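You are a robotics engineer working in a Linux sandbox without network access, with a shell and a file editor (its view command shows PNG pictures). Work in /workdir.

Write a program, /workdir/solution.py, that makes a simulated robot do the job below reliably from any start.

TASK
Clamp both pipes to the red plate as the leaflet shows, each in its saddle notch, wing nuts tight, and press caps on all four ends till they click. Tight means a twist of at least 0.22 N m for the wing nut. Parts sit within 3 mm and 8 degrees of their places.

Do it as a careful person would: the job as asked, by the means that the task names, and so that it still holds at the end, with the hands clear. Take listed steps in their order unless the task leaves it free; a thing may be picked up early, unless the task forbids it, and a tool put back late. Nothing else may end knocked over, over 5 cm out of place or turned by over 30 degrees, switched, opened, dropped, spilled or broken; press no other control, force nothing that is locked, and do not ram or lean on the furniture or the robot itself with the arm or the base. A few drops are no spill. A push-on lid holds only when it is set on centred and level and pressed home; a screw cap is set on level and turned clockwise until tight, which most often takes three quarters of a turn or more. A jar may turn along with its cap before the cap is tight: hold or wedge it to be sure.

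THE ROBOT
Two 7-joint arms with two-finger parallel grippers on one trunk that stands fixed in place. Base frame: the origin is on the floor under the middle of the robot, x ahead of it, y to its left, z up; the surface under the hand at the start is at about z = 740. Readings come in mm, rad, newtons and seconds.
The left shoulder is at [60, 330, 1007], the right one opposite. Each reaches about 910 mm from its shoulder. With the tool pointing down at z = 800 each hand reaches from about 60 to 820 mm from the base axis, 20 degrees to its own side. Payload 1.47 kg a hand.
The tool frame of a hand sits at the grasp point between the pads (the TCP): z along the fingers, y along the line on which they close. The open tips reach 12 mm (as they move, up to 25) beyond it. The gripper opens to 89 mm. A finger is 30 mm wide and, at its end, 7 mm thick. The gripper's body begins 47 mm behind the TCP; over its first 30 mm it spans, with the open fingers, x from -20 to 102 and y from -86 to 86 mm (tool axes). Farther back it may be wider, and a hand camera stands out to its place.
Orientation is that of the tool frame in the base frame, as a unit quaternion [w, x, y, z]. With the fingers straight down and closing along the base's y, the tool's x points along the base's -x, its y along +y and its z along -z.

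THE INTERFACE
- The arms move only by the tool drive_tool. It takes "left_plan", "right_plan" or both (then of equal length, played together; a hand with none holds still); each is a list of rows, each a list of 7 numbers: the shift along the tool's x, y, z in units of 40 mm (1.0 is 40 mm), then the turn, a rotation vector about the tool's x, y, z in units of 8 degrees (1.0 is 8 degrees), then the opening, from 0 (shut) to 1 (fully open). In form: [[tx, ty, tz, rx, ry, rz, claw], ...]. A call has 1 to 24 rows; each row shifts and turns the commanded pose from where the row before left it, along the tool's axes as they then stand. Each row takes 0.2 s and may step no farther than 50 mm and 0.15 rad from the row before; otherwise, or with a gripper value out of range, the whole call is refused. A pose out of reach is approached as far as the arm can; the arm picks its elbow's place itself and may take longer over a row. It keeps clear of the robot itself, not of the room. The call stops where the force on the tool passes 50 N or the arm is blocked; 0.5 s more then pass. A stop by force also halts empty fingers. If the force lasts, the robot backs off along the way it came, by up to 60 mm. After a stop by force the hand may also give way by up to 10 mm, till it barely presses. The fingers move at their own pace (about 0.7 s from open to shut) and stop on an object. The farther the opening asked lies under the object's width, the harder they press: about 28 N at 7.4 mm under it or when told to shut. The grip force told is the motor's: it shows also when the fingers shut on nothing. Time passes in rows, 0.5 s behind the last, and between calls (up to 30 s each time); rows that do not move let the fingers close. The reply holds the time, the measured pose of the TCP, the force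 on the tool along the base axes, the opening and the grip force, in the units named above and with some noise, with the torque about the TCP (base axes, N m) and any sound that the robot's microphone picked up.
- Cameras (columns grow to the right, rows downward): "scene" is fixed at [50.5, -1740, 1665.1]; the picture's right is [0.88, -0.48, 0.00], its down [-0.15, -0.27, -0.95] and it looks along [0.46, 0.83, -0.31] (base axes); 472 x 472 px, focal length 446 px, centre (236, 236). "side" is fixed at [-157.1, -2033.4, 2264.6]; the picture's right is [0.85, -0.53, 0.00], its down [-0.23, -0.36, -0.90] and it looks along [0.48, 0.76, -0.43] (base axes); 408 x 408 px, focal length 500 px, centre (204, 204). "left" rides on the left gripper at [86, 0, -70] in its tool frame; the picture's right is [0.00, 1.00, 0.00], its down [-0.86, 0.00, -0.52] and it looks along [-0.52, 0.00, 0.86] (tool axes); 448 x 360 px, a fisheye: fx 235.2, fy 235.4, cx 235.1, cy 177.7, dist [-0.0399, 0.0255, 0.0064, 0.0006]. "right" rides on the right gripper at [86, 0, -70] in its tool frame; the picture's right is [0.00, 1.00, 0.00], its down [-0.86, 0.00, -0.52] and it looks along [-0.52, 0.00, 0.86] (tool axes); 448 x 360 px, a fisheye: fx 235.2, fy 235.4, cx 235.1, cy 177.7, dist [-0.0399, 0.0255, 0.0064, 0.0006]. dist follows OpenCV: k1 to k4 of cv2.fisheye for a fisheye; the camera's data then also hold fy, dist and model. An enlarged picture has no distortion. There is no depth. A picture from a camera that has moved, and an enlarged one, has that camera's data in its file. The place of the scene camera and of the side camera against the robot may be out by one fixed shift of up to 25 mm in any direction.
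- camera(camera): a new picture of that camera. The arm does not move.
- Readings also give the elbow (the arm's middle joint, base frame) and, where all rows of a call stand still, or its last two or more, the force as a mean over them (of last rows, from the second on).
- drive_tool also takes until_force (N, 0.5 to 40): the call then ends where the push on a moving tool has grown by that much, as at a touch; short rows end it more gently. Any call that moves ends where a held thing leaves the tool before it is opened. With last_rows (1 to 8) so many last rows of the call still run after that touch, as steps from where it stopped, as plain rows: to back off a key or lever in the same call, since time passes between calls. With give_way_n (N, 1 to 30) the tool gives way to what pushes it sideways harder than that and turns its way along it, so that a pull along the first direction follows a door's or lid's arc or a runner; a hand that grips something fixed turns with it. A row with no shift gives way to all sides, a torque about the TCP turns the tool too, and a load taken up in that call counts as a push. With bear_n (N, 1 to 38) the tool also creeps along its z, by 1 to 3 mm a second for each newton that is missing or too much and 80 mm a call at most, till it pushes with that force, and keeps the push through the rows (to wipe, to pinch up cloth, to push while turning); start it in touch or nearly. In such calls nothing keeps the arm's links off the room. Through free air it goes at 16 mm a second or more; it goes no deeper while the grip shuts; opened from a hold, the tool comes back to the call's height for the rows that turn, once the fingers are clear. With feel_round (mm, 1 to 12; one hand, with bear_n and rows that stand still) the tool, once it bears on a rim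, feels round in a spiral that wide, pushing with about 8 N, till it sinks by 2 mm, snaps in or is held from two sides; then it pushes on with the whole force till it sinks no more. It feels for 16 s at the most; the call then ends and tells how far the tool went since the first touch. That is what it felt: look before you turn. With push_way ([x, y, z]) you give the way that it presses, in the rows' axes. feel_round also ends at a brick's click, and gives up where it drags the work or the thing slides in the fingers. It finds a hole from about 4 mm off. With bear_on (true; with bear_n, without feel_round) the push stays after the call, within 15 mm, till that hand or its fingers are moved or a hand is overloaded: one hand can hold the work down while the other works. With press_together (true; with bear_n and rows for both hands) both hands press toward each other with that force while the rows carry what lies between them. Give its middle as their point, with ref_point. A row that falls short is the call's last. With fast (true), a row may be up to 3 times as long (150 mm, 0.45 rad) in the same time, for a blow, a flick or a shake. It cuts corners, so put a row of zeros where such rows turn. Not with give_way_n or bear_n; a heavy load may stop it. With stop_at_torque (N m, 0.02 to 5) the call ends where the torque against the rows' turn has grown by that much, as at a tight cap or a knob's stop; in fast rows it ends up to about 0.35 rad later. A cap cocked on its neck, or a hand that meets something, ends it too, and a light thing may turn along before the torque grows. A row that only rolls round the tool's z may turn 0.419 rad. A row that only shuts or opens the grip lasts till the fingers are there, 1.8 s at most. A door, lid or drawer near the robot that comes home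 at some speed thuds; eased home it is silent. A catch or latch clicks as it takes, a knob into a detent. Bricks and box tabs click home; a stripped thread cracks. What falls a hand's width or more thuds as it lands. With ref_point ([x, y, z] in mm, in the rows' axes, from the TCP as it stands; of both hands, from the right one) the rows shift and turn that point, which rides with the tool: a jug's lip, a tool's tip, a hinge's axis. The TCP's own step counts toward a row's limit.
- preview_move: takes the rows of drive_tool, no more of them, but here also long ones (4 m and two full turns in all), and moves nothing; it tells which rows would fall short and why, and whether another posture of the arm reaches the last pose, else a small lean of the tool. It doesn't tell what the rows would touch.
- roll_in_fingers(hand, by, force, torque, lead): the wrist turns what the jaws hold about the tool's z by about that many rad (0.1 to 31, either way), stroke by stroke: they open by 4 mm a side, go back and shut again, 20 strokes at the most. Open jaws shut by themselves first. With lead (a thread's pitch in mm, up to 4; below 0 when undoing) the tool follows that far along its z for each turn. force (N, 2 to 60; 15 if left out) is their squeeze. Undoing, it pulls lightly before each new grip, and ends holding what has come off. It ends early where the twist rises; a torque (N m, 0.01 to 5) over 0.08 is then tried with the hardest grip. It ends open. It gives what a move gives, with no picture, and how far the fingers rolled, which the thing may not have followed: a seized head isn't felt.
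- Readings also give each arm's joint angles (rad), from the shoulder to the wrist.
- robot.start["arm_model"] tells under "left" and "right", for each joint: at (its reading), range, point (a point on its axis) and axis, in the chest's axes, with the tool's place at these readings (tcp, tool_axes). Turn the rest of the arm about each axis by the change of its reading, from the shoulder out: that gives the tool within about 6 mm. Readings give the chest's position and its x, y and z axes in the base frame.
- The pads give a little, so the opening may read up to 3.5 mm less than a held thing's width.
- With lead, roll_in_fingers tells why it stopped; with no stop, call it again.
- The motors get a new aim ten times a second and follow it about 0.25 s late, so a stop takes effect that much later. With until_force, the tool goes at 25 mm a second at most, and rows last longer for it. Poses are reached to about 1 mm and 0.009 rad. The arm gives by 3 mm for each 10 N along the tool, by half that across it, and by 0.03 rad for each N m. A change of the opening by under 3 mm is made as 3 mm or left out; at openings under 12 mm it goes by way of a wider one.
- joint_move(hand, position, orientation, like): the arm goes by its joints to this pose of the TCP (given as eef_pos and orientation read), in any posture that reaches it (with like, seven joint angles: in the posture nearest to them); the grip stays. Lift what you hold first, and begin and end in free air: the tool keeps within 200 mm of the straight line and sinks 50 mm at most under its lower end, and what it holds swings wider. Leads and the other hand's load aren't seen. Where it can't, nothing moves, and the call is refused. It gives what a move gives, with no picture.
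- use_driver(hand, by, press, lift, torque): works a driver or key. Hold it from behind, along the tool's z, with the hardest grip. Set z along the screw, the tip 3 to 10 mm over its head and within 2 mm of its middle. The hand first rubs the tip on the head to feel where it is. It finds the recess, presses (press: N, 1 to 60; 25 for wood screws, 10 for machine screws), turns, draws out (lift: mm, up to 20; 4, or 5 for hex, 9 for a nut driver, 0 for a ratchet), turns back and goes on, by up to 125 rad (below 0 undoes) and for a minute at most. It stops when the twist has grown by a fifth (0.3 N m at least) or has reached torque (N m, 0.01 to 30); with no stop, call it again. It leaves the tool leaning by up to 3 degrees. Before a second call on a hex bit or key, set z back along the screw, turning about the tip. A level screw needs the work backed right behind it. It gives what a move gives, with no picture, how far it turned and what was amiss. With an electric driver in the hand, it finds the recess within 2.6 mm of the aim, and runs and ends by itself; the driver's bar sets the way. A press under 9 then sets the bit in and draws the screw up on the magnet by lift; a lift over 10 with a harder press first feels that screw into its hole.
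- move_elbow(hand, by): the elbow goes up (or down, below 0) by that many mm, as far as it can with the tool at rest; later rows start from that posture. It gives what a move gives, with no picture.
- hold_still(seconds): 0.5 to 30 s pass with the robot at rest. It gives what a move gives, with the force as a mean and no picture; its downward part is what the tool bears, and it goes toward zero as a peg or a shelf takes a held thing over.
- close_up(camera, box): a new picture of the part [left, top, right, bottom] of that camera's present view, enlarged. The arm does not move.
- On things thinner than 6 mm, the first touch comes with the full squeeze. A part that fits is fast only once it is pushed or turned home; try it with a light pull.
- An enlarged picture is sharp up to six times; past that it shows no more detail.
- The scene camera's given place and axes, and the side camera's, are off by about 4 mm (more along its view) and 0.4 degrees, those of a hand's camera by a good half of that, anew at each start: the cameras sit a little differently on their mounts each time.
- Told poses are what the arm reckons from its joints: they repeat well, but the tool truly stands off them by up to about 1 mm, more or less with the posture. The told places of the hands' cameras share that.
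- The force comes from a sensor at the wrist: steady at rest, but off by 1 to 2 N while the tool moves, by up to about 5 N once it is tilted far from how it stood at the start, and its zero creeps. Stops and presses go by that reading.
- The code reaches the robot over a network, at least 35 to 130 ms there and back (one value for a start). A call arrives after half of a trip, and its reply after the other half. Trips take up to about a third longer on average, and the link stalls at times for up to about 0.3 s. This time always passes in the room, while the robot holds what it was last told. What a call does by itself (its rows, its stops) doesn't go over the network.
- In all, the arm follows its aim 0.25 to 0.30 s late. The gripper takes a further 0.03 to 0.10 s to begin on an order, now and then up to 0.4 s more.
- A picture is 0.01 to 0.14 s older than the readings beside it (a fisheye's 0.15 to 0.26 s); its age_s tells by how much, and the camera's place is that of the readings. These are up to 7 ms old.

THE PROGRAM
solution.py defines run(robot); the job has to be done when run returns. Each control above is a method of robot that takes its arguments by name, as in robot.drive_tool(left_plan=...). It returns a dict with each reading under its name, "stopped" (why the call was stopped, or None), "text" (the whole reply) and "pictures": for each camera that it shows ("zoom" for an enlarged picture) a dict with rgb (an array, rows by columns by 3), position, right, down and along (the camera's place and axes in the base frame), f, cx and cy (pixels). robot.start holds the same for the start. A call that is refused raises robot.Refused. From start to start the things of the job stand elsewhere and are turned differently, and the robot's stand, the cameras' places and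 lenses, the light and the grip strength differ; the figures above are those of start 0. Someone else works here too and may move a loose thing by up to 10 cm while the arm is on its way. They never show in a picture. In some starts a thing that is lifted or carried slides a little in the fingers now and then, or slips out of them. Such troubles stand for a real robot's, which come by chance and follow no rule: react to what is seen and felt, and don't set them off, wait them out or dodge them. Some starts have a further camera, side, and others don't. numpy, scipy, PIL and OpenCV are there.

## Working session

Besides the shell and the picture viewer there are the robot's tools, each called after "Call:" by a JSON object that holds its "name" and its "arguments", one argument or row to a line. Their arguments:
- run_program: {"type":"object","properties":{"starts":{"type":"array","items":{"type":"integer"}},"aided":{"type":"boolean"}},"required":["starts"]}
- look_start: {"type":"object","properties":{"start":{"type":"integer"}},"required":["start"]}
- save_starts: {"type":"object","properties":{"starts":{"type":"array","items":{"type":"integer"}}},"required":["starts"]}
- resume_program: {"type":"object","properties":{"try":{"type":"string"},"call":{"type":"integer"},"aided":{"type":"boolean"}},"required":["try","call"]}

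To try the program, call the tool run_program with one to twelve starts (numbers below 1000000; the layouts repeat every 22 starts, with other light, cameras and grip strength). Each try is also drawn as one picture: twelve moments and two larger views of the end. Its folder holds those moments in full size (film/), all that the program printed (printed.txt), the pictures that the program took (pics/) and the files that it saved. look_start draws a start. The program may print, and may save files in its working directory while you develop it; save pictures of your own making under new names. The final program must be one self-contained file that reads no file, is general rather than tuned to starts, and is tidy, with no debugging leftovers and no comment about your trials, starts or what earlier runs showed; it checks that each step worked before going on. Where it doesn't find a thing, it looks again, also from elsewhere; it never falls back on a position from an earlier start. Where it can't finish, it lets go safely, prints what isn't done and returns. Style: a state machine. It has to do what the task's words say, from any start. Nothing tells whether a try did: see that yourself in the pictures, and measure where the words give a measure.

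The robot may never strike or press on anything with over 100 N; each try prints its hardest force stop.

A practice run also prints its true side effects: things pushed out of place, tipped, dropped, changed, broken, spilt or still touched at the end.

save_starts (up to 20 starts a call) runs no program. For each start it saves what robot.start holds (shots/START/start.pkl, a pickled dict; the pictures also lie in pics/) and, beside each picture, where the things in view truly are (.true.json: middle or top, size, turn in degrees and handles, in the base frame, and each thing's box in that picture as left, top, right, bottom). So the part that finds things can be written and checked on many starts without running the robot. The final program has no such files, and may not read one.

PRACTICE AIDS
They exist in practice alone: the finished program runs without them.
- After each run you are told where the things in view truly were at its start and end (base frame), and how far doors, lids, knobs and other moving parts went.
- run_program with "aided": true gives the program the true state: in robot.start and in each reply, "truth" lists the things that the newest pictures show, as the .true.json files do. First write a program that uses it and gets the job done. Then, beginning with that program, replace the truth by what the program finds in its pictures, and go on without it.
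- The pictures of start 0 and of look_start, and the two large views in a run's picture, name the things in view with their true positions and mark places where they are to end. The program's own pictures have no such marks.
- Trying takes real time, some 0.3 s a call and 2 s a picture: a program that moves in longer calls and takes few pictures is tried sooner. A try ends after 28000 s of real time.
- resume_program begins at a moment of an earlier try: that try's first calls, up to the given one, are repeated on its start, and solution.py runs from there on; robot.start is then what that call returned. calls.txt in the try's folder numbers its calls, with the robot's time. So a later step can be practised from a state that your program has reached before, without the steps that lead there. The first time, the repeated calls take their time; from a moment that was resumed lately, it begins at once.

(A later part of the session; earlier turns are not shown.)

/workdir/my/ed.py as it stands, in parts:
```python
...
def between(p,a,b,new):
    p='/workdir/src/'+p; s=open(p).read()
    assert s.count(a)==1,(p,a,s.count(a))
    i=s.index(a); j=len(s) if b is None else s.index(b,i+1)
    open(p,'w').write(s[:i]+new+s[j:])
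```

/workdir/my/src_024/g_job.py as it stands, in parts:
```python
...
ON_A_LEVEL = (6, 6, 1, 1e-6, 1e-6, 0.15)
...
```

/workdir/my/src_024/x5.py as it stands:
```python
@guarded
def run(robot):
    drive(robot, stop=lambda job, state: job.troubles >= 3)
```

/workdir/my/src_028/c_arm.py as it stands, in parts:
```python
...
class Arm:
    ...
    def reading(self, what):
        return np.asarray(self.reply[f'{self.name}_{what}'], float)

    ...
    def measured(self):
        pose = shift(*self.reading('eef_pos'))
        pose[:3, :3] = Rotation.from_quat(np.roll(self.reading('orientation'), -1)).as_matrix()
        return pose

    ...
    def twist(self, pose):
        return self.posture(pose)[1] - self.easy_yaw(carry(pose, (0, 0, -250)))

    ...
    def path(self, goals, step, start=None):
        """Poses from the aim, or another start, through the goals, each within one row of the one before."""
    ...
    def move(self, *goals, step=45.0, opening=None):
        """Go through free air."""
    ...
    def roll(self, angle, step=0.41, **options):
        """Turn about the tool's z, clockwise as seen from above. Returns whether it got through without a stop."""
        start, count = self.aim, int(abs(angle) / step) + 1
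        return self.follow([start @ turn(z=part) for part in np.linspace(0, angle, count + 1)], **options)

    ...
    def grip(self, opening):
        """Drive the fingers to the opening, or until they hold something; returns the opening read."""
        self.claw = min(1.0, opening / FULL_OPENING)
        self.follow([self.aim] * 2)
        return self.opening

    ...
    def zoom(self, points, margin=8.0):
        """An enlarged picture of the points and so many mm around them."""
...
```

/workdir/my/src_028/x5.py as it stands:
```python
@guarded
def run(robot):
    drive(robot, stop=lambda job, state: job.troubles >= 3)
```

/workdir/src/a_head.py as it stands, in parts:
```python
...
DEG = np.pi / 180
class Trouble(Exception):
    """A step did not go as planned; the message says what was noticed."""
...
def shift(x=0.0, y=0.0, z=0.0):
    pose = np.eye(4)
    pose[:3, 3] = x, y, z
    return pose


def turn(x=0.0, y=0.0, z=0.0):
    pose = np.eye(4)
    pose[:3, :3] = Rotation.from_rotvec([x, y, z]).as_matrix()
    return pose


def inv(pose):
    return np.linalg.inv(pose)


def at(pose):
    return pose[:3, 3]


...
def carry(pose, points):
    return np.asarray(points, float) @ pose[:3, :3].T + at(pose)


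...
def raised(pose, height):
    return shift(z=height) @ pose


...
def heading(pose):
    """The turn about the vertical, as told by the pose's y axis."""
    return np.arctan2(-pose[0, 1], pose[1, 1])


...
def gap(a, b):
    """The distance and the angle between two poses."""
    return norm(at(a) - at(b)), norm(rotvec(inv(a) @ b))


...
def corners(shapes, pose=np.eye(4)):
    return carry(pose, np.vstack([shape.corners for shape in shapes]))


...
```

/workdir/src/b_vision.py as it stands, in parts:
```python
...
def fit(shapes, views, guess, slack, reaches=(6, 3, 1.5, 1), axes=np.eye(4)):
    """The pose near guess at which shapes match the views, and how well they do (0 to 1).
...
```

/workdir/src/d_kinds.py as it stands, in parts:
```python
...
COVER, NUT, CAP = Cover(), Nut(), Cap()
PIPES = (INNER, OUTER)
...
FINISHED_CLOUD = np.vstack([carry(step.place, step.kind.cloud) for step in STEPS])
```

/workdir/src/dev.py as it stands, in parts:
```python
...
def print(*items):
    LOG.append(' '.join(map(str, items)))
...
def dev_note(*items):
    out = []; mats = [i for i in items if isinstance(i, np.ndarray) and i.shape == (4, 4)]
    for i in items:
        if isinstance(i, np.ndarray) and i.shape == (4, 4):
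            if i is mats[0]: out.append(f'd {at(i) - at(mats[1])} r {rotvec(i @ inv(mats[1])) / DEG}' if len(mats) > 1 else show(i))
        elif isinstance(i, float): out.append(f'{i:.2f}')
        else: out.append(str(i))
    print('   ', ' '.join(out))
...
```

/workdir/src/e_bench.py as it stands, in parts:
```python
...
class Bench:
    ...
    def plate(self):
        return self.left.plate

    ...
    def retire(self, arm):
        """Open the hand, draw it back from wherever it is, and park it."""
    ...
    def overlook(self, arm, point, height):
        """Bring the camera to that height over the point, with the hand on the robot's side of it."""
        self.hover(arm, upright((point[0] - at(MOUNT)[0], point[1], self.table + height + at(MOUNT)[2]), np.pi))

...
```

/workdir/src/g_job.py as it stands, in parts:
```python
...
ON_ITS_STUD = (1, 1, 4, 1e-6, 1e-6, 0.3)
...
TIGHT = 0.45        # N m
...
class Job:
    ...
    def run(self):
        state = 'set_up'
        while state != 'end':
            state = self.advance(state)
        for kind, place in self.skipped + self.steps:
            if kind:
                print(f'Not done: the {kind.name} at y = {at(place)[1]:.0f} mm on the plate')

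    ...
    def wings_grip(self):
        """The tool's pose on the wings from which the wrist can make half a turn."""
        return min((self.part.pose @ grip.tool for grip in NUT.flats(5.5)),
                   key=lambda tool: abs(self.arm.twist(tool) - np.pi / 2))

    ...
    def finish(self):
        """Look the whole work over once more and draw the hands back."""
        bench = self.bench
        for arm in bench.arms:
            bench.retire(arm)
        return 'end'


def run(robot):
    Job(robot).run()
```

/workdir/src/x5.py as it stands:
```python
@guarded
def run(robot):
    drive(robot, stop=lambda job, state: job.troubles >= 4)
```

```bash
cd /workdir; cat src/g_job.py
```

```text
# ---------------------------------------------------------------- the job

# The doubt in a part's shift and turn; for a held part, the third figure is along the line of sight.
ON_ITS_STUD = (1, 1, 4, 1e-6, 1e-6, 0.3)
LEVEL_AND_STRAIGHT = (2, 2, 0.1, 1e-6, 1e-6, 1e-6)
HELD_FAST = (2, 0.3, 0.05, 1e-6, 1e-6, 1e-6)
SLIPPED = (5, 0.5, 2, 0.01, 0.1, 0.01)

WOUND_UP = 125 * DEG
TIGHT = 0.45        # N m
PATIENCE = 30       # how often one step may be planned anew


class Job:
    """The state machine. Each state is a method that returns the name of the next one."""

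    def __init__(self, robot):
        self.bench = Bench(robot)
        self.steps = [CLEAR_THE_WAY] + STEPS
        self.skipped = []
        self.effort = self.troubles = self.surveys = self.strokes = 0
        self.traces = {kind: [] for kind in KINDS}      # where parts went missing
        self.arm = self.bench.left
        self.part = None        # the part that is being worked on
        self.move = None        # what is being done with it
        self.held = None        # its pose in the tool's frame, while it is in the fingers
        self.width = 0.0        # the opening read when it was taken
        self.sought = None      # the kind of part that has gone missing
        self.clicked = False    # whether the cap of this step has clicked

    def run(self):
        state = 'set_up'
        while state != 'end':
            state = self.advance(state)
        for kind, place in self.skipped + self.steps:
            if kind:
                print(f'Not done: the {kind.name} at y = {at(place)[1]:.0f} mm on the plate')

    def advance(self, state):
        self.effort += state in ('set_up', 'choose', 'recover')
        try:
            return getattr(self, state)()
        except Exception as trouble:
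            print(f'{state}: {trouble}')
            dev_trace(trouble)
            self.troubles += 1
            if state == 'set_up':
                return state if self.effort < 4 else 'end'
            return 'recover' if state != 'finish' and self.effort < PATIENCE + 5 else 'end'

    @property
    def place(self):
        """Where the part of the present step belongs, as the working arm reckons."""
        return self.arm.plate @ self.steps[0].place

    def missing(self, kind):
        return len(self.bench.parts(kind)) < sum(step.kind is kind for step in self.steps)

    # ---- finding and taking a part

    def set_up(self):
        bench, height = self.bench, 160 + 15 * self.effort
        for arm in bench.arms:
            arm.unwind()
        bench.acquaint(bench.left, height)
        bench.left.move(bench.left.home)
        bench.left.unwind()
        bench.acquaint(bench.right, height)
        bench.locate_leaflet(bench.right)
        for traces in self.traces.values():
            traces += [carry(bench.plate, (-80, y, 0)) for y in (-90, 90)]
        return 'survey'

    def survey(self):
        self.surveys += 1
        self.bench.survey(self.surveys - 1)
        return 'survey' if self.surveys == 1 and any(map(self.missing, KINDS)) else 'choose'

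    def choose(self):
        """Pick the next part and what to do with it."""
        bench, self.part = self.bench, None
        if not self.steps:
            return 'finish'
        if self.effort > PATIENCE:
            return 'give_up'
        kind, place = self.steps[0]
        parts = bench.parts(kind) if kind else list(filter(bench.in_the_way, bench.loose))
        if not parts and not kind:
            return 'next_step'
        if not parts:
            raise Trouble(f'no {kind.name} was found')
        target = at(bench.plate @ place if kind else bench.plate)
        planners = [Planner(bench, part, place) for part in parts]
        for planner in sorted(planners, key=lambda each: (not each.part.view, not each.at_once, norm(each.part.middle - target))):
            part = self.part = planner.part
            self.arm = bench.nearest_arm(part.middle)
            for move in planner.moves():
                self.move, self.arm = move, move.holds[0].arm
                if not part.seen_by(self.arm) or self.arm.parked:
                    return 'inspect'
                if planner.within_joint_limits(move):
                    return 'drag' if move.state == 'drag' else 'take'
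            if not part.view:
                return 'inspect'
        raise Trouble(f'no grip on the {self.part.kind.name} was found')

    def inspect(self):
        """Measure the part from close above, with the arm that is to take it."""
        bench, arm, part, kind = self.bench, self.arm, self.part, self.part.kind
        bench.overlook(arm, part.middle + (kind.view_ahead, 0, 0), kind.view_height + max(0, at(part.pose)[2] - bench.table - 20))
        guesses, spotted = [arm.plate @ inv((part.view.arm if part.view else arm).plate) @ part.pose], bool(part.view)
        bench.loose.remove(part)
        if not part.view:
            bench.notice(arm.look(), close=True)
            nearby = [other for other in bench.parts(kind) if norm(other.middle - part.middle) < 25]
            if nearby:
                part = self.part = min(nearby, key=lambda other: norm(other.middle - self.part.middle))
                guesses, spotted = kind.variants(part.pose), True
                bench.loose.remove(part)
        view = arm.zoom(corners(kind.marks, part.pose))
        fits = [fit(kind.marks, [view], pose, ON_A_LEVEL) for pose in guesses]
        pose, support = max(fits, key=lambda entry: entry[1])
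        dev_note('inspect', kind.name, spotted, *[entry[1] for entry in fits])
        found = Part(kind, pose, view=view) if support > 0.66 else spotted and bench.find(arm, kind, part.middle, [part.pose])
        if found:
            bench.loose.append(found)
        elif self.missing(kind):
            raise Trouble(f'the {kind.name} is not where it was')
        return 'choose'

    def take(self):
        bench, part, kind = self.bench, self.part, self.part.kind
        bench.call(self.arm)
        for arm, grip, slack, _ in self.move.holds:
            bench.travel(arm, part.pose @ grip.tool @ shift(z=-STAND_OFF), opening=grip.width + slack)
            if arm is self.arm and not self.look_again():
                return 'choose'
            tool = arm.plate @ inv(self.arm.plate) @ part.pose @ grip.tool
            arm.move(tool @ shift(z=-24))
            met = arm.feel(24 * tool[:3, 2], 7, 4) > 2
            if not met:
                arm.grip(max(0.0, grip.width - 12))
            if met or not arm.holds(grip.width, 12 if tilt(part.pose) > UPRIGHT else 0):
                bench.tried_grips.append(tool)
                raise Trouble(f'the fingers met something on their way to the {kind.name}' if met else
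                              f'the fingers closed to {arm.opening:.0f} mm and do not hold the {kind.name}')
        self.arm.partner = self.move.holds[1].arm if len(self.move.holds) > 1 else None
        self.held, self.width = inv(self.arm.aim) @ part.pose, self.arm.opening
        bench.loose.remove(part)
        if self.move.state not in ('lay_pipe', 'slide'):
            self.arm.move(self.arm.aim @ shift(z=-20), step=10)
        return self.move.state

    def look_again(self):
        """With the fingers just before the part, a second view fixes its pose. Returns whether the plan stands."""
        part, kind = self.part, self.part.kind
        view = self.arm.zoom(corners(kind.marks, part.pose))
        pose, _ = fit(kind.marks, [part.view, view], part.pose, (3, 3, 2, 1e-6, 1e-6, 0.1), (3, 1.5, 1))
        dev_note('again', kind.name, pose, part.pose, agreement(kind.marks, view, pose, 1), agreement(kind.marks, part.view, pose, 1))
        if agreement(kind.marks, view, pose, 1) < 0.45 or gap(pose, part.pose)[0] > 4:
            raise Trouble(f'the {kind.name} no longer lies as it was seen')
        wrong_way = kind is CAP and not CAP.right_way_round(view, pose)
        part.pose = pose @ turn(z=np.pi * wrong_way)
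        return not wrong_way

    def drag(self):
        """Press on the part with the shut fingertips and draw it into the open; a nut may roll onto its foot."""
        arm, part = self.arm, self.part
        self.bench.call(arm)
        tool = part.pose @ self.move.holds[0].grip.tool
        self.bench.tried_grips.append(tool)
        self.bench.travel(arm, raised(tool, 30), opening=0)
        arm.move(raised(tool, 5), step=10)
        arm.touch_down(10)
        arm.press(4)
        arm.follow(arm.path([self.move.goal @ inv(part.pose) @ arm.aim], 3), bear_n=4)
        arm.aim = arm.measured()
        arm.move(raised(arm.aim, 45), step=15)
        part.pose, part.view = self.move.goal, None
        return 'choose'

    # ---- with a part in the fingers

    def holders(self):
        return [hold.arm for hold in self.move.holds if hold.arm.holds(self.width, 8 * (self.part.kind is NUT))]

    def bring(self, pose):
        """Carry the part to a pose in free air."""
        self.bench.travel(self.arm, pose @ inv(self.held), carry(self.held, self.part.kind.cloud[::10]))
        if len(self.holders()) < len(self.move.holds):
            raise Trouble(f'the {self.part.kind.name} has slipped out of the fingers')

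    def examine(self):
        """See how the part sits in the fingers; it may have slid or turned between the pads."""
        arm, kind = self.arm, self.part.kind
        view = arm.zoom(corners(kind.marks, arm.aim @ self.held))
        if view.shows(corners(kind.marks, view.tool @ self.held), 0).mean() < 0.4:
            return
        x, _, z = kind.middle(self.held) - at(arm.mount)
        pads = shift(z=18) @ turn(y=np.arctan2(x, z))
        marks = [shape.moved(inv(pads) @ self.held) for shape in kind.marks]
        for slack, reaches, most, enough in ((HELD_FAST, (2, 1, 1), 1.5, 0.6), (SLIPPED, (7, 4, 2, 1, 1), 12, 0.45)):
            moved, support = fit(marks, [view], view.tool @ pads, slack, reaches, view.tool @ pads)
            distance, angle = gap(moved, view.tool @ pads)
            dev_note('held', kind.name, inv(view.tool) @ moved, pads, support)
            if support > enough and distance < most and angle < 10 * DEG:
                self.held = inv(view.tool) @ moved @ inv(pads) @ self.held
                return
        if kind not in PIPES:
            raise Trouble(f'the {kind.name} has turned in the fingers')

    def put(self, *poses, step=10.0):
        self.arm.move(*(pose @ inv(self.held) for pose in poses), step=step)

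    def height_over(self, pose):
        return at(self.arm.aim @ self.held)[2] - at(pose)[2]

    def let_go(self, pose):
        """Open the fingers and draw them up, leaving the part in that pose."""
        arms = [hold.arm for hold in self.move.holds]
        self.part.pose, self.part.view, self.held, self.arm.partner = pose, None, None, None
        for arm in arms:
            arm.grip(arm.opening + 9)
        for arm in arms:
            arm.move(raised(arm.aim, 45), step=15)

    def set_down(self):
        arm, kind = self.arm, self.part.kind
        self.bring(raised(self.move.goal, 16))
        if not arm.feel((0, 0, -12), 6, 3):
            dev_note('left', arm.feel((0, 0, -8), 2.5, 1))
        self.let_go(kind.settled(self.move.goal))
        self.bench.loose.append(self.part)
        if tilt(arm.aim @ DOWN) > 40 * DEG:
            self.bench.park(arm)
        return 'choose'

    def slide(self):
        self.put(raised(self.move.goal, 1.5), step=6)
        self.put(self.move.goal)
        self.let_go(self.move.goal)
        self.bench.loose.append(self.part)
        return 'choose'

    def slip_on(self):
        """Lower a saddle or a cover over its stud."""
        arm, goal = self.arm, self.move.goal
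        height = STUD_TOP - at(self.steps[0].place)[2]
        self.bring(raised(goal, height + 10))
        self.examine()
        self.put(raised(goal, height + 2))
        left = arm.feel((0, 0, -9), 4, 1)
        dev_note('enter', left, arm.reading('contact_force'))
        if left > 2:
            arm.press(10, feel_round=3)
        left = arm.feel((0, 0, -self.height_over(goal) - 3), 9, 4)
        dev_note('seat', left - 3, arm.reading('contact_force'))
        if self.height_over(goal) > 5.5:
            raise Trouble(f'the {self.part.kind.name} sticks {self.height_over(goal):.0f} mm above its seat')
        self.let_go(goal)
        return 'check'

    def lay_pipe(self):
        """Both hands carry the outer pipe level; one hand carries the inner pipe tipped and folds it down."""
        arm, hold, goal = self.arm, self.move.holds[0], self.move.goal
        if gap(arm.aim @ self.held, goal)[0] < 6:
            self.put(raised(arm.aim @ self.held, 3), raised(goal, 3))
        elif arm.partner:
            self.bring(raised(goal, 50))
            self.examine()
            self.put(raised(goal, 12))
        else:
            if tilt(arm.aim @ self.held) < PIPE_TILT - 8 * DEG:
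                self.put(*(raised(pose, 2) for pose in swung_up(hold, arm.aim @ self.held)))
            self.bring(raised(swung_up(hold, goal)[-1], 45))
            self.examine()
            self.put(*(raised(pose, 1) for pose in swung_up(hold, goal)[::-1]), raised(goal, 5))
        left = arm.feel((0, 0, -self.height_over(goal) - 4), 7, 2)
        dev_note('seat', left - 4)
        self.let_go(goal)
        return 'check'

    # ---- the wing nuts

    def start_nut(self):
        """Set the nut on its stud and turn it on as far as the wrist goes."""
        arm, goal = self.arm, self.move.goal
        goal = goal @ turn(z=WOUND_UP - arm.twist(goal @ inv(self.held)))
        self.bring(raised(goal, 12))
        self.examine()
        self.put(raised(goal, 2))
        left = arm.feel((0, 0, -11), 3, 1)
        dev_note('nut touch', left)
        if left > 6:
            arm.press(8, feel_round=3)
        if self.height_over(goal) > -1.5:
            raise Trouble('the wing nut does not go onto its stud')
        held, self.held, self.strokes = self.held, None, 0
        axis = shift(*at(arm.aim @ held))
        arm.follow([axis @ turn(z=-angle) @ inv(axis) @ arm.aim for angle in np.linspace(0, 2 * WOUND_UP, 36)], bear_n=4)
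        arm.aim = arm.measured()
        self.part.pose = arm.aim @ held
        return 'screw'

    def wings_grip(self):
        """The tool's pose on the wings from which the wrist can make half a turn."""
        return min((self.part.pose @ grip.tool for grip in NUT.flats(5.5)),
                   key=lambda tool: abs(self.arm.twist(tool) - np.pi / 2))

    def reach_nut(self):
        """Go back to a nut that sits on its stud."""
        self.part.pose, self.strokes = NUT.settled(self.part.pose), 0
        self.bench.hover(self.arm, raised(self.wings_grip(), 20))
        return 'screw'

    def screw(self):
        """Half a turn: let go of the wings, swing back, grip them again and turn."""
        arm, nut = self.arm, self.part
        arm.grip(50)
        guess = shift(*at(self.place)[:2], at(nut.pose)[2]) @ turn(z=heading(nut.pose))
        nut.pose, support = fit(NUT.marks, [arm.zoom(corners(NUT.marks, guess))], guess, ON_ITS_STUD)
        height, tool = at(nut.pose)[2] - at(self.place)[2], self.wings_grip()
        self.strokes += 1
        if support < 0.4 or self.strokes > 30:
            raise Trouble('the wing nut does not run down its stud')
        arm.roll(arm.twist(arm.aim) - arm.twist(tool))
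        arm.move(tool)
        arm.grip(0)
        bearing_down = {'bear_n': 4} if height > 7.9 else {}
        free = arm.roll(np.pi, step=0.41 if height > 2.2 else 0.14, stop_at_torque=0.3, **bearing_down)
        if self.strokes < 3 or not free: dev_note('stroke', self.strokes, height, support, nut.pose, guess)
        if bearing_down:
            arm.aim = arm.measured()
        nut.pose = arm.aim @ inv(tool) @ nut.pose
        if not free and height > 2.5:
            raise Trouble(f'the wing nut binds {height:.0f} mm above the cover plate')
        return 'screw' if free else 'tighten'

    def tighten(self):
        arm, nut = self.arm, self.part
        for _ in range(12):
            arm.roll(4 * DEG, step=0.04)
            dev_note(arm.reading('ft_torque')[2], arm.opening)
            if arm.reading('ft_torque')[2] > (TIGHT if arm.opening < 7 else TIGHT / 1.5):
                nut.pose = shift(*at(self.place)) @ turn(z=heading(arm.aim) + np.pi / 2)
                arm.grip(34)
                arm.move(raised(arm.aim, 45), step=15)
                return 'check'
        raise Trouble('the wing nut does not get tight')

    # ---- the caps

    def start_cap(self):
        """Push the cap onto the end of its pipe; a picture of the hexagon and a touch on its top give the line."""
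        arm, hexagon = self.arm, self.move.goal @ shift(-CAP_HOME)
        before = shift(CAP_HOME - 21)
        self.bring(hexagon @ before)
        self.examine()
        seen, support = fit([HEXAGON], [arm.zoom(corners([HEXAGON], hexagon))], hexagon, LEVEL_AND_STRAIGHT, (3, 1.5, 1))
        dev_note('hexagon', seen, hexagon, support)
        if support > 0.5:
            hexagon = seen
        self.put(raised(hexagon @ before, CAP_ON_TOP + 5), raised(hexagon, CAP_ON_TOP + 5))
        hexagon = at_height(hexagon, at(arm.touch_down(11) @ self.held)[2] - CAP_ON_TOP)
        dev_note('touch', hexagon, seen)
        self.put(raised(hexagon, CAP_ON_TOP + 5), raised(hexagon @ before, CAP_ON_TOP + 5), hexagon @ before)
        goal = hexagon @ shift(CAP_HOME)
        _, short = arm.shove(goal @ inv(self.held), goal[:3, 0], 14, 1)
        self.clicked = arm.snapped
        if short > 4.5 and not self.clicked:
            self.put(hexagon @ before)
            raise Trouble('the cap does not go onto the pipe')
        self.let_go(goal)
        return 'press_cap'

    def press_cap(self):
        """Push the cap home from behind with the shut fingers, until it clicks."""
        arm, cap = self.arm, shift(*at(self.part.pose)) @ turn(z=heading(self.place))
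        for depth in (7, 10, 4):
            if not self.clicked:
                tool = min((cap @ grasp((-25, 0, 0), yaw, 0, depth).tool for yaw in (np.pi, 0)), key=arm.strain)
                behind = shift(*-12 * cap[:3, 0]) @ tool
                self.bench.travel(arm, behind, opening=0)
                hardest, _ = arm.shove(tool, cap[:3, 0], 42, 6)
                self.clicked = arm.snapped
                arm.move(behind, step=5)
                if hardest < 5 and not self.clicked:
                    raise Trouble('the cap is no longer on the pipe')
        if not self.clicked:
            raise Trouble('the cap does not click')
        self.part.pose = cap
        return 'check'

    # ---- checking, and what follows on trouble

    def sits(self, pose, leeway=(3, 3, 4)):
        """Whether a part in that pose is in the place of the present step."""
        off = inv(self.place) @ pose
        angle = tilt(off) if self.part.kind is NUT else norm(rotvec(off))
        return (np.abs(at(off)) < leeway).all() and min(angle, np.pi - angle) < 6 * DEG

    def check(self):
        arm, part, kind = self.arm, self.part, self.part.kind
        self.bench.overlook(arm, part.middle + (kind.view_ahead, 0, 0), kind.view_height + 40)
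        view = arm.zoom(corners(kind.marks, part.pose))
        pose, support = fit(kind.marks, [view], part.pose, ON_A_LEVEL)
        dev_note('check', kind.name, pose, self.place, support)
        if support < 0.3 or not self.sits(pose, (5, 3, 4) if kind in (CAP, *PIPES) else (3, 3, 4)):
            raise Trouble(f'the {kind.name} is not in its place')
        if kind in PIPES and np.abs(kind.hexagons(inv(self.place) @ pose)[:, 0]).max() > 2.4 and self.effort < PATIENCE / 2:
            self.bench.loose.append(Part(kind, pose, view=view))
            return 'choose'
        return 'next_step'

    def next_step(self):
        if self.steps.pop(0).kind:
            self.bench.mounted.append(self.part)
        self.part, self.clicked, self.effort, self.troubles = None, False, 0, 0
        return 'choose'

    def recover(self):
        """Put down what is still in the fingers, draw both hands back, and find out how things lie."""
        bench, part = self.bench, self.part
        if self.held is not None:
            holders = self.holders()
            if len(holders) == len(self.move.holds) and self.move.state not in ('set_down', 'slide') and self.move.goal is not part.pose:
                back = Move(self.move.holds, part.pose, 'lay_pipe' if part.kind in PIPES else 'set_down')
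                self.move = back if part.kind in PIPES else next(Planner(bench, part).relays(back.holds), back)
                return self.move.state
            part.pose, self.held = self.arm.aim @ self.held, None
            if len(holders) < 2:
                self.arm.partner = None
            for arm in holders[:1]:
                arm.feel((0, 0, min(-1, bench.table + 2 - lowest(arm.aim, arm.opening))), 6, 4)
        self.arm.partner = None
        for arm in bench.arms:
            bench.retire(arm)
        self.sought, self.part = part.kind if part else self.steps[0].kind if self.steps else None, None
        if part:
            bench.loose = [other for other in bench.loose if other is not part]
            self.traces[part.kind].append(part.middle)
        if self.effort > PATIENCE:
            return 'choose'
        return 'search' if part or self.sought and self.troubles > 1 else 'survey'

    def search(self):
        """Look for a missing part round where it was: first as it would lie on a level, then anyhow, then everywhere."""
        bench, kind, traces = self.bench, self.sought, self.traces[self.sought]
        traces.insert(0, traces.pop())
        near = np.r_[traces[0][:2], bench.table + 30]
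        self.arm = bench.nearest_arm(near)
        in_place = kind is self.steps[0].kind and norm((kind.middle(self.place) - near)[:2]) < 50
        if self.troubles % 2 and not in_place:
            bench.overlook(self.arm, near + (90, 0, 0), 335)
            bench.notice(self.arm.look(), [kind])
            if not self.missing(kind):
                return 'choose'
        self.part = bench.find(self.arm, kind, near, [self.place] if in_place else [])
        if self.part is None:
            return 'survey'
        dev_note('found', kind.name, self.part.pose)
        if kind is self.steps[0].kind and self.sits(self.part.pose, {NUT: (4, 4, 17), CAP: (16, 4, 4)}.get(kind, (3, 3, 4))):
            return {NUT: 'reach_nut', CAP: 'press_cap'}.get(kind, 'check')
        bench.loose.append(self.part)
        return 'choose'

    def give_up(self):
        """The job goes on without a cap, but not without any other part."""
        self.skipped.append(self.steps.pop(0))
        self.clicked, self.effort = False, 0
        return 'choose' if self.skipped[-1].kind in (None, CAP) else 'finish'

    def finish(self):
        """Look the whole work over once more and draw the hands back."""
        bench = self.bench
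        for arm in bench.arms:
            bench.retire(arm)
        return 'end'


def run(robot):
    Job(robot).run()
```

```bash
cd /workdir; grep -n -A14 "tighten" runs/029_start12/log.txt | head -60; grep -n "stroke" runs/029_start12/log.txt; ls runs/029_start12 | head -80; cat runs/029_start12/printed.txt
```

```text
88:[356 t76] tighten 
89-    0.35 4.50
90-    0.39 4.50
91-    0.37 4.50
92-    0.41 4.50
93-    0.51 4.50
94-    check wing nut d [0.15 0.12 0.35] r [  0.     0.   125.12] 0.73
95-    inspect wing nut True 1.00 0.69
96-[369 t79] take wing nut [376.   6. 748.] tilt 92 [('l', 38, 14, 0.0)] > set_down [402.  -9. 744.] tilt 27
97-    again wing nut d [-0.32 -0.07 -0.27] r [0.   0.   0.27] 0.82 1.00
98-[377 t81] set_down 
99-    left 3.21
100-    inspect wing nut True 0.90
101-[389 t82] take wing nut [402.  -9. 739.] tilt 0 [('r', 4, 14, 6.0)] > start_nut [511. -84. 816.] tilt 0
102-    again wing nut d [ 0.19 -0.11  1.19] r [0. 0. 0.] 0.99 0.76
--
110:[474 t95] tighten 
111-    0.80 5.80
112-    check wing nut d [0.49 0.36 0.36] r [   0.     -0.   -119.82] 0.78
113-    inspect cap True 1.00
114-[483 t97] take cap [ 381. -264.  760.] tilt 0 [('r', 21, 14, 1.2)] > start_cap [421. 106. 784.] tilt 0
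115-    again cap d [ 0.06 -0.39 -1.36] r [ 0.   -0.   -0.22] 1.00 1.00
116-    mouth 1.00 0.20
117-[489 t99] start_cap 
118-    held cap d [0.11 0.01 0.1 ] r [-0. -0.  0.] 0.88
119-    hexagon d [0.31 0.49 0.02] r [ 0. -0.  0.] 0.99
120-    touch d [0.   0.   0.81] r [-0.  0.  0.]
121-    shove [-20.77  -0.42   0.05] [0. 0. 0.] 
122-    shove [-17.07  -0.32   0.05] [-0.1 -0.2 -0.2] 
123-    shove [-12.87   0.58   0.05] [ 0.  -0.4  0.1] 
124-    shove [-8.67 -1.02  0.15] [ 0.  -0.1  0. ] 
85:    stroke 1 6.74 0.97 d [-0.13  0.21  0.26] r [ 0.  -0.   0.1]
86:    stroke 2 6.17 0.97 d [-0.12 -0.22 -0.57] r [ 0.  -0.  -0.3]
87:    stroke 11 0.02 0.97 d [-0.33  0.2  -0.94] r [ 0.   -0.   -0.09]
105:    stroke 1 6.43 0.89 d [ 0.18  0.45 -1.35] r [ 0.    0.   -0.06]
106:    stroke 2 5.61 0.91 d [ 0.12  0.67 -0.82] r [0.   0.   0.13]
109:    stroke 11 0.07 0.88 d [ 0.14  0.5  -0.58] r [-0.    0.    0.05]
calls.txt
film
film.png
job0069.pkl
job0072.pkl
job0086.pkl
job0089.pkl
job0106.pkl
job0109.pkl
job0126.pkl
job0132.pkl
job0135.pkl
job0140.pkl
job0142.pkl
job0145.pkl
job0160.pkl
job0165.pkl
job0190.pkl
job0193.pkl
job0210.pkl
job0213.pkl
job0232.pkl
job0235.pkl
job0253.pkl
job0256.pkl
job0272.pkl
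job0275.pkl
job0365.pkl
job0368.pkl
job0385.pkl
job0388.pkl
job0479.pkl
job0482.pkl
job0522.pkl
job0526.pkl
job0567.pkl
job0570.pkl
job0614.pkl
job0619.pkl
job0658.pkl
job0662.pkl
log.txt
pics
printed.txt
solution.py
tiles00.png
tiles01.png
tiles02.png
tiles03.png
tiles04.png
tiles05.png
take: the inner pipe no longer lies as it was seen
STOP 662 end steps left 0 skipped 0
```

```bash
cd /workdir; sed -n 100,112p runs/029_start12/log.txt; sed -n 462,480p runs/029_start12/calls.txt | cut -c1-260; for s in runs/029_start*; do echo $s; grep -E "^    stroke (9|1[0-9])|check wing" $s/log.txt | cut -c1-100; done
```

```text
    inspect wing nut True 0.90
[389 t82] take wing nut [402.  -9. 739.] tilt 0 [('r', 4, 14, 6.0)] > start_nut [511. -84. 816.] tilt 0
    again wing nut d [ 0.19 -0.11  1.19] r [0. 0. 0.] 0.99 0.76
[395 t84] start_nut 
    nut touch 3.88
    stroke 1 6.43 0.89 d [ 0.18  0.45 -1.35] r [ 0.    0.   -0.06]
    stroke 2 5.61 0.91 d [ 0.12  0.67 -0.82] r [0.   0.   0.13]
    short [-0.19  3.27 -1.13] 0.41 [0.  0.  0.1] [ 0.16  0.32  0.37  2.03 -0.15  0.81 -0.85]
    short [0.84 3.59 0.08] 0.29 [-0.2 -0.2 -0.1] [ 0.17  0.32  0.35  2.03 -0.15  0.81 -0.85]
    stroke 11 0.07 0.88 d [ 0.14  0.5  -0.58] r [-0.    0.    0.05]
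[474 t95] tighten 
    0.80 5.80
    check wing nut d [0.49 0.36 0.36] r [   0.     -0.   -119.82] 0.78
462 804.6 s drive_tool
463 806.3 s drive_tool
464 806.4 s close_up
465 808.7 s drive_tool
466 810.0 s drive_tool
467 811.2 s drive_tool
468 816.5 s drive_tool
469 817.7 s drive_tool
470 817.8 s close_up
471 820.2 s drive_tool
472 821.4 s drive_tool
473 822.7 s drive_tool
474 827.3 s drive_tool
475 828.4 s drive_tool
476 829.6 s drive_tool
477 831.5 s drive_tool
478 834.4 s drive_tool
479 834.4 s close_up
480 837.1 s drive_tool
runs/029_start10
    stroke 11 0.71 0.97 d [ 0.39  0.13 -0.74] r [-0.    0.   -0.34]
    check wing nut d [ 0.33 -0.12 -0.07] r [  -0.      0.   -147.81] 0.94
    stroke 11 1.03 0.99 d [ 0.41  0.33 -0.51] r [-0.    0.   -0.02]
    check wing nut d [0.71 0.25 0.51] r [ -0.     0.   -88.35] 0.95
runs/029_start11
    stroke 11 0.47 0.90 d [-0.45  0.31 -0.36] r [-0.   -0.   -0.39]
    check wing nut d [ 0.28 -0.34  0.07] r [   0.      0.   -140.18] 0.63
    stroke 11 0.68 1.00 d [-0.35 -0.29 -0.68] r [0.  0.  0.2]
    check wing nut d [0.54 0.01 0.27] r [  0.     0.   -80.25] 0.95
runs/029_start12
    stroke 11 0.02 0.97 d [-0.33  0.2  -0.94] r [ 0.   -0.   -0.09]
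    check wing nut d [0.15 0.12 0.35] r [  0.     0.   125.12] 0.73
    stroke 11 0.07 0.88 d [ 0.14  0.5  -0.58] r [-0.    0.    0.05]
    check wing nut d [0.49 0.36 0.36] r [   0.     -0.   -119.82] 0.78
runs/029_start13
    stroke 11 0.81 0.99 d [ 0.12 -0.15 -0.79] r [-0.    0.   -0.07]
    check wing nut d [ 0.3  -0.22 -0.09] r [   0.     -0.   -146.89] 0.95
    stroke 11 0.15 0.91 d [-0.11 -0.02 -0.98] r [ 0.   -0.    0.33]
    check wing nut d [ 0.33  0.03 -0.09] r [  -0.     -0.   -172.27] 0.99
runs/029_start14
    stroke 11 0.71 1.00 d [-0.23  0.34 -0.25] r [-0.    0.   -0.22]
    check wing nut d [-0.02  0.19  0.03] r [   0.     -0.   -145.24] 0.96
    stroke 11 0.84 0.92 d [-0.58 -0.04 -0.14] r [ 0.   -0.   -0.59]
    check wing nut d [ 0.25 -0.13  0.14] r [  0.     0.   -84.83] 0.95
runs/029_start15
    stroke 11 0.54 0.98 d [ 0.18  0.71 -0.85] r [-0.    0.    0.12]
    check wing nut d [ 0.6   0.87 -0.39] r [   0.     -0.   -141.08] 0.68
    stroke 11 0.74 0.99 d [-0.3   0.58 -0.82] r [-0.   -0.   -0.21]
    check wing nut d [0.29 0.49 0.08] r [ -0.    -0.   -96.09] 0.89
runs/029_start16
    stroke 11 0.15 0.99 d [ 0.06 -0.09 -0.96] r [0.   0.   0.25]
    check wing nut d [ 0.64 -0.    0.23] r [ -0.     0.   -84.74] 0.94
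    stroke 11 0.35 0.95 d [-0.29  0.11 -0.79] r [-0.   -0.    0.17]
    check wing nut d [0.51 0.3  0.14] r [ -0.     0.   -96.73] 0.94
runs/029_start19
    stroke 11 0.46 0.98 d [ 0.12  0.21 -0.57] r [-0.    0.    0.09]
    check wing nut d [ 0.24 -0.29 -0.31] r [   0.      0.   -155.07] 0.96
    stroke 11 0.11 0.85 d [ 0.26  0.41 -0.76] r [-0.    0.   -0.26]
    check wing nut d [ 0.26  0.06 -0.3 ] r [   0.     0.  -153.8] 0.95
runs/029_start5
    stroke 11 0.73 0.99 d [-0.19  0.6  -0.34] r [-0.   -0.    0.03]
    check wing nut d [0.11 0.16 0.4 ] r [   0.     -0.   -132.94] 0.96
    stroke 11 0.16 0.90 d [-0.71  0.13 -0.73] r [ 0.   -0.    0.31]
    check wing nut d [0.34 0.27 0.4 ] r [  0.     0.   -75.42] 0.95
runs/029_start7
    stroke 11 0.47 0.89 d [-0.1   0.28 -0.72] r [-0.   0.  -0.3]
    check wing nut d [0.28 0.05 0.15] r [   0.   -0. -145.] 0.94
    stroke 11 0.43 0.97 d [-0.54  0.18 -0.44] r [ 0.   -0.    0.12]
    check wing nut d [0.15 0.03 0.29] r [  0.     0.   -88.04] 0.96
runs/029_start8
    stroke 11 1.00 0.99 d [-0.24  0.21 -0.78] r [-0.   0.   0.1]
    check wing nut d [-0.31 -0.05  0.2 ] r [   0.      0.   -146.39] 0.95
    stroke 11 0.49 0.91 d [ 0.48  0.18 -0.83] r [-0.    0.    0.33]
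    check wing nut d [ 0.34  0.16 -0.13] r [   0.     -0.   -174.29] 0.99
runs/029_start9
    stroke 11 0.37 0.99 d [ 0.58  0.55 -0.63] r [-0.    0.   -0.12]
    check wing nut d [ 0.79  0.02 -0.04] r [  -0.     -0.   -138.49] 0.83
    stroke 13 0.26 1.00 d [-0.12  0.41 -1.  ] r [0.  0.  0.2]
    check wing nut d [ 0.36  0.29 -0.19] r [ 0.    0.   35.06] 0.90
```

```bash
cd /workdir; cp -r src my/src_030; cat > my/e31.py <<'EOF'
import sys; sys.path.insert(0,'/workdir/my'); from ed import *
between('g_job.py', "    def screw(self):", "    # ---- the caps", '''    def grip_wings(self):
        """Let go of the nut, measure it, swing back and grip its wings. Returns its height over the cover plate."""
        arm, nut = self.arm, self.part
        arm.grip(50)
        guess = shift(*at(self.place)[:2], at(nut.pose)[2]) @ turn(z=heading(nut.pose))
        nut.pose, support = fit(NUT.marks, [arm.zoom(corners(NUT.marks, guess))], guess, ON_ITS_STUD)
        self.strokes += 1
        if self.strokes < 3 or at(nut.pose)[2] - at(self.place)[2] < 1.2: dev_note('stroke', self.strokes, at(nut.pose)[2] - at(self.place)[2], support, nut.pose, guess)
        if support < 0.4 or self.strokes > 30:
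            raise Trouble('the wing nut does not run down its stud')
        tool = self.wings_grip()
        arm.roll(arm.twist(arm.aim) - arm.twist(tool))
        arm.move(tool)
        arm.grip(0)
        return at(nut.pose)[2] - at(self.place)[2]

    def turn_nut(self, angle, **options):
        """Returns whether the nut went that far without a stop."""
        arm, start = self.arm, self.arm.aim
        free = arm.roll(angle, **options)
        if 'bear_n' in options:
            arm.aim = arm.measured()
        self.part.pose = arm.aim @ inv(start) @ self.part.pose
        return free

    def screw(self):
        """Half a turn; the first ones bear down on the nut, and the last ones are slow."""
        height = self.grip_wings()
        bearing_down = {'bear_n': 4} if height > 7.9 else {}
        if self.turn_nut(np.pi, step=0.41 if height > 2.2 else 0.14, stop_at_torque=0.3, **bearing_down):
            return 'screw'
        if height > 2.5:
            raise Trouble(f'the wing nut binds {height:.0f} mm above the cover plate')
        return 'tighten'

    def tighten(self):
        """With a fresh grip, turn on in small steps until the twist is well over what is asked."""
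        arm = self.arm
        self.grip_wings()
        dev_note('zero', arm.reading('ft_torque')[2], arm.reading('contact_force'))
        for _ in range(15):
            self.turn_nut(4 * DEG, step=0.04)
            dev_note(arm.reading('ft_torque')[2], arm.opening, arm.reading('contact_force'))
            if arm.reading('ft_torque')[2] > (TIGHT if arm.opening < 7 else TIGHT / 1.5):
                arm.grip(34)
                arm.move(raised(arm.aim, 45), step=15)
                return 'check'
        return 'screw'

''')
between('g_job.py', "    def finish(self):", "def run(robot):", '''    def finish(self):
        """Draw the hands back and look the whole work over once more."""
        bench, arm = self.bench, self.bench.left
        for each in bench.arms:
            bench.retire(each)
        bench.overlook(arm, carry(bench.plate, (20, 0, 0)), 335)
        view = arm.zoom(carry(bench.plate, FINISHED_CLOUD))
        for part in bench.mounted:
            if part.kind in (NUT, CAP, *PIPES):
                pose, support = fit(part.kind.marks, [view], part.pose, ON_A_LEVEL)
                dev_note('final', part.kind.name, pose, part.pose, support)
                if support < 0.2 or gap(pose, part.pose)[0] > 5:
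                    print(f'Not done: a {part.kind.name} no longer shows in its place')
        return 'end'


''')
EOF
cat my/ed.py; cd src && python3 ../my/e31.py; grep -n "def grip_wings" -A3 g_job.py | head; bash /workdir/my/mk.sh x5.py
```

```text
def sub(p,*pairs):
    p='/workdir/src/'+p; s=open(p).read()
    for a,b in zip(pairs[::2],pairs[1::2]):
        assert s.count(a)==1,(p,a,s.count(a))
        s=s.replace(a,b)
    open(p,'w').write(s)
def between(p,a,b,new):
    p='/workdir/src/'+p; s=open(p).read()
    assert s.count(a)==1,(p,a,s.count(a))
    i=s.index(a); j=len(s) if b is None else s.index(b,i+1)
    open(p,'w').write(s[:i]+new+s[j:])
318:    def grip_wings(self):
319-        """Let go of the nut, measure it, swing back and grip its wings. Returns its height over the cover plate."""
320-        arm, nut = self.arm, self.part
321-        arm.grip(50)
```

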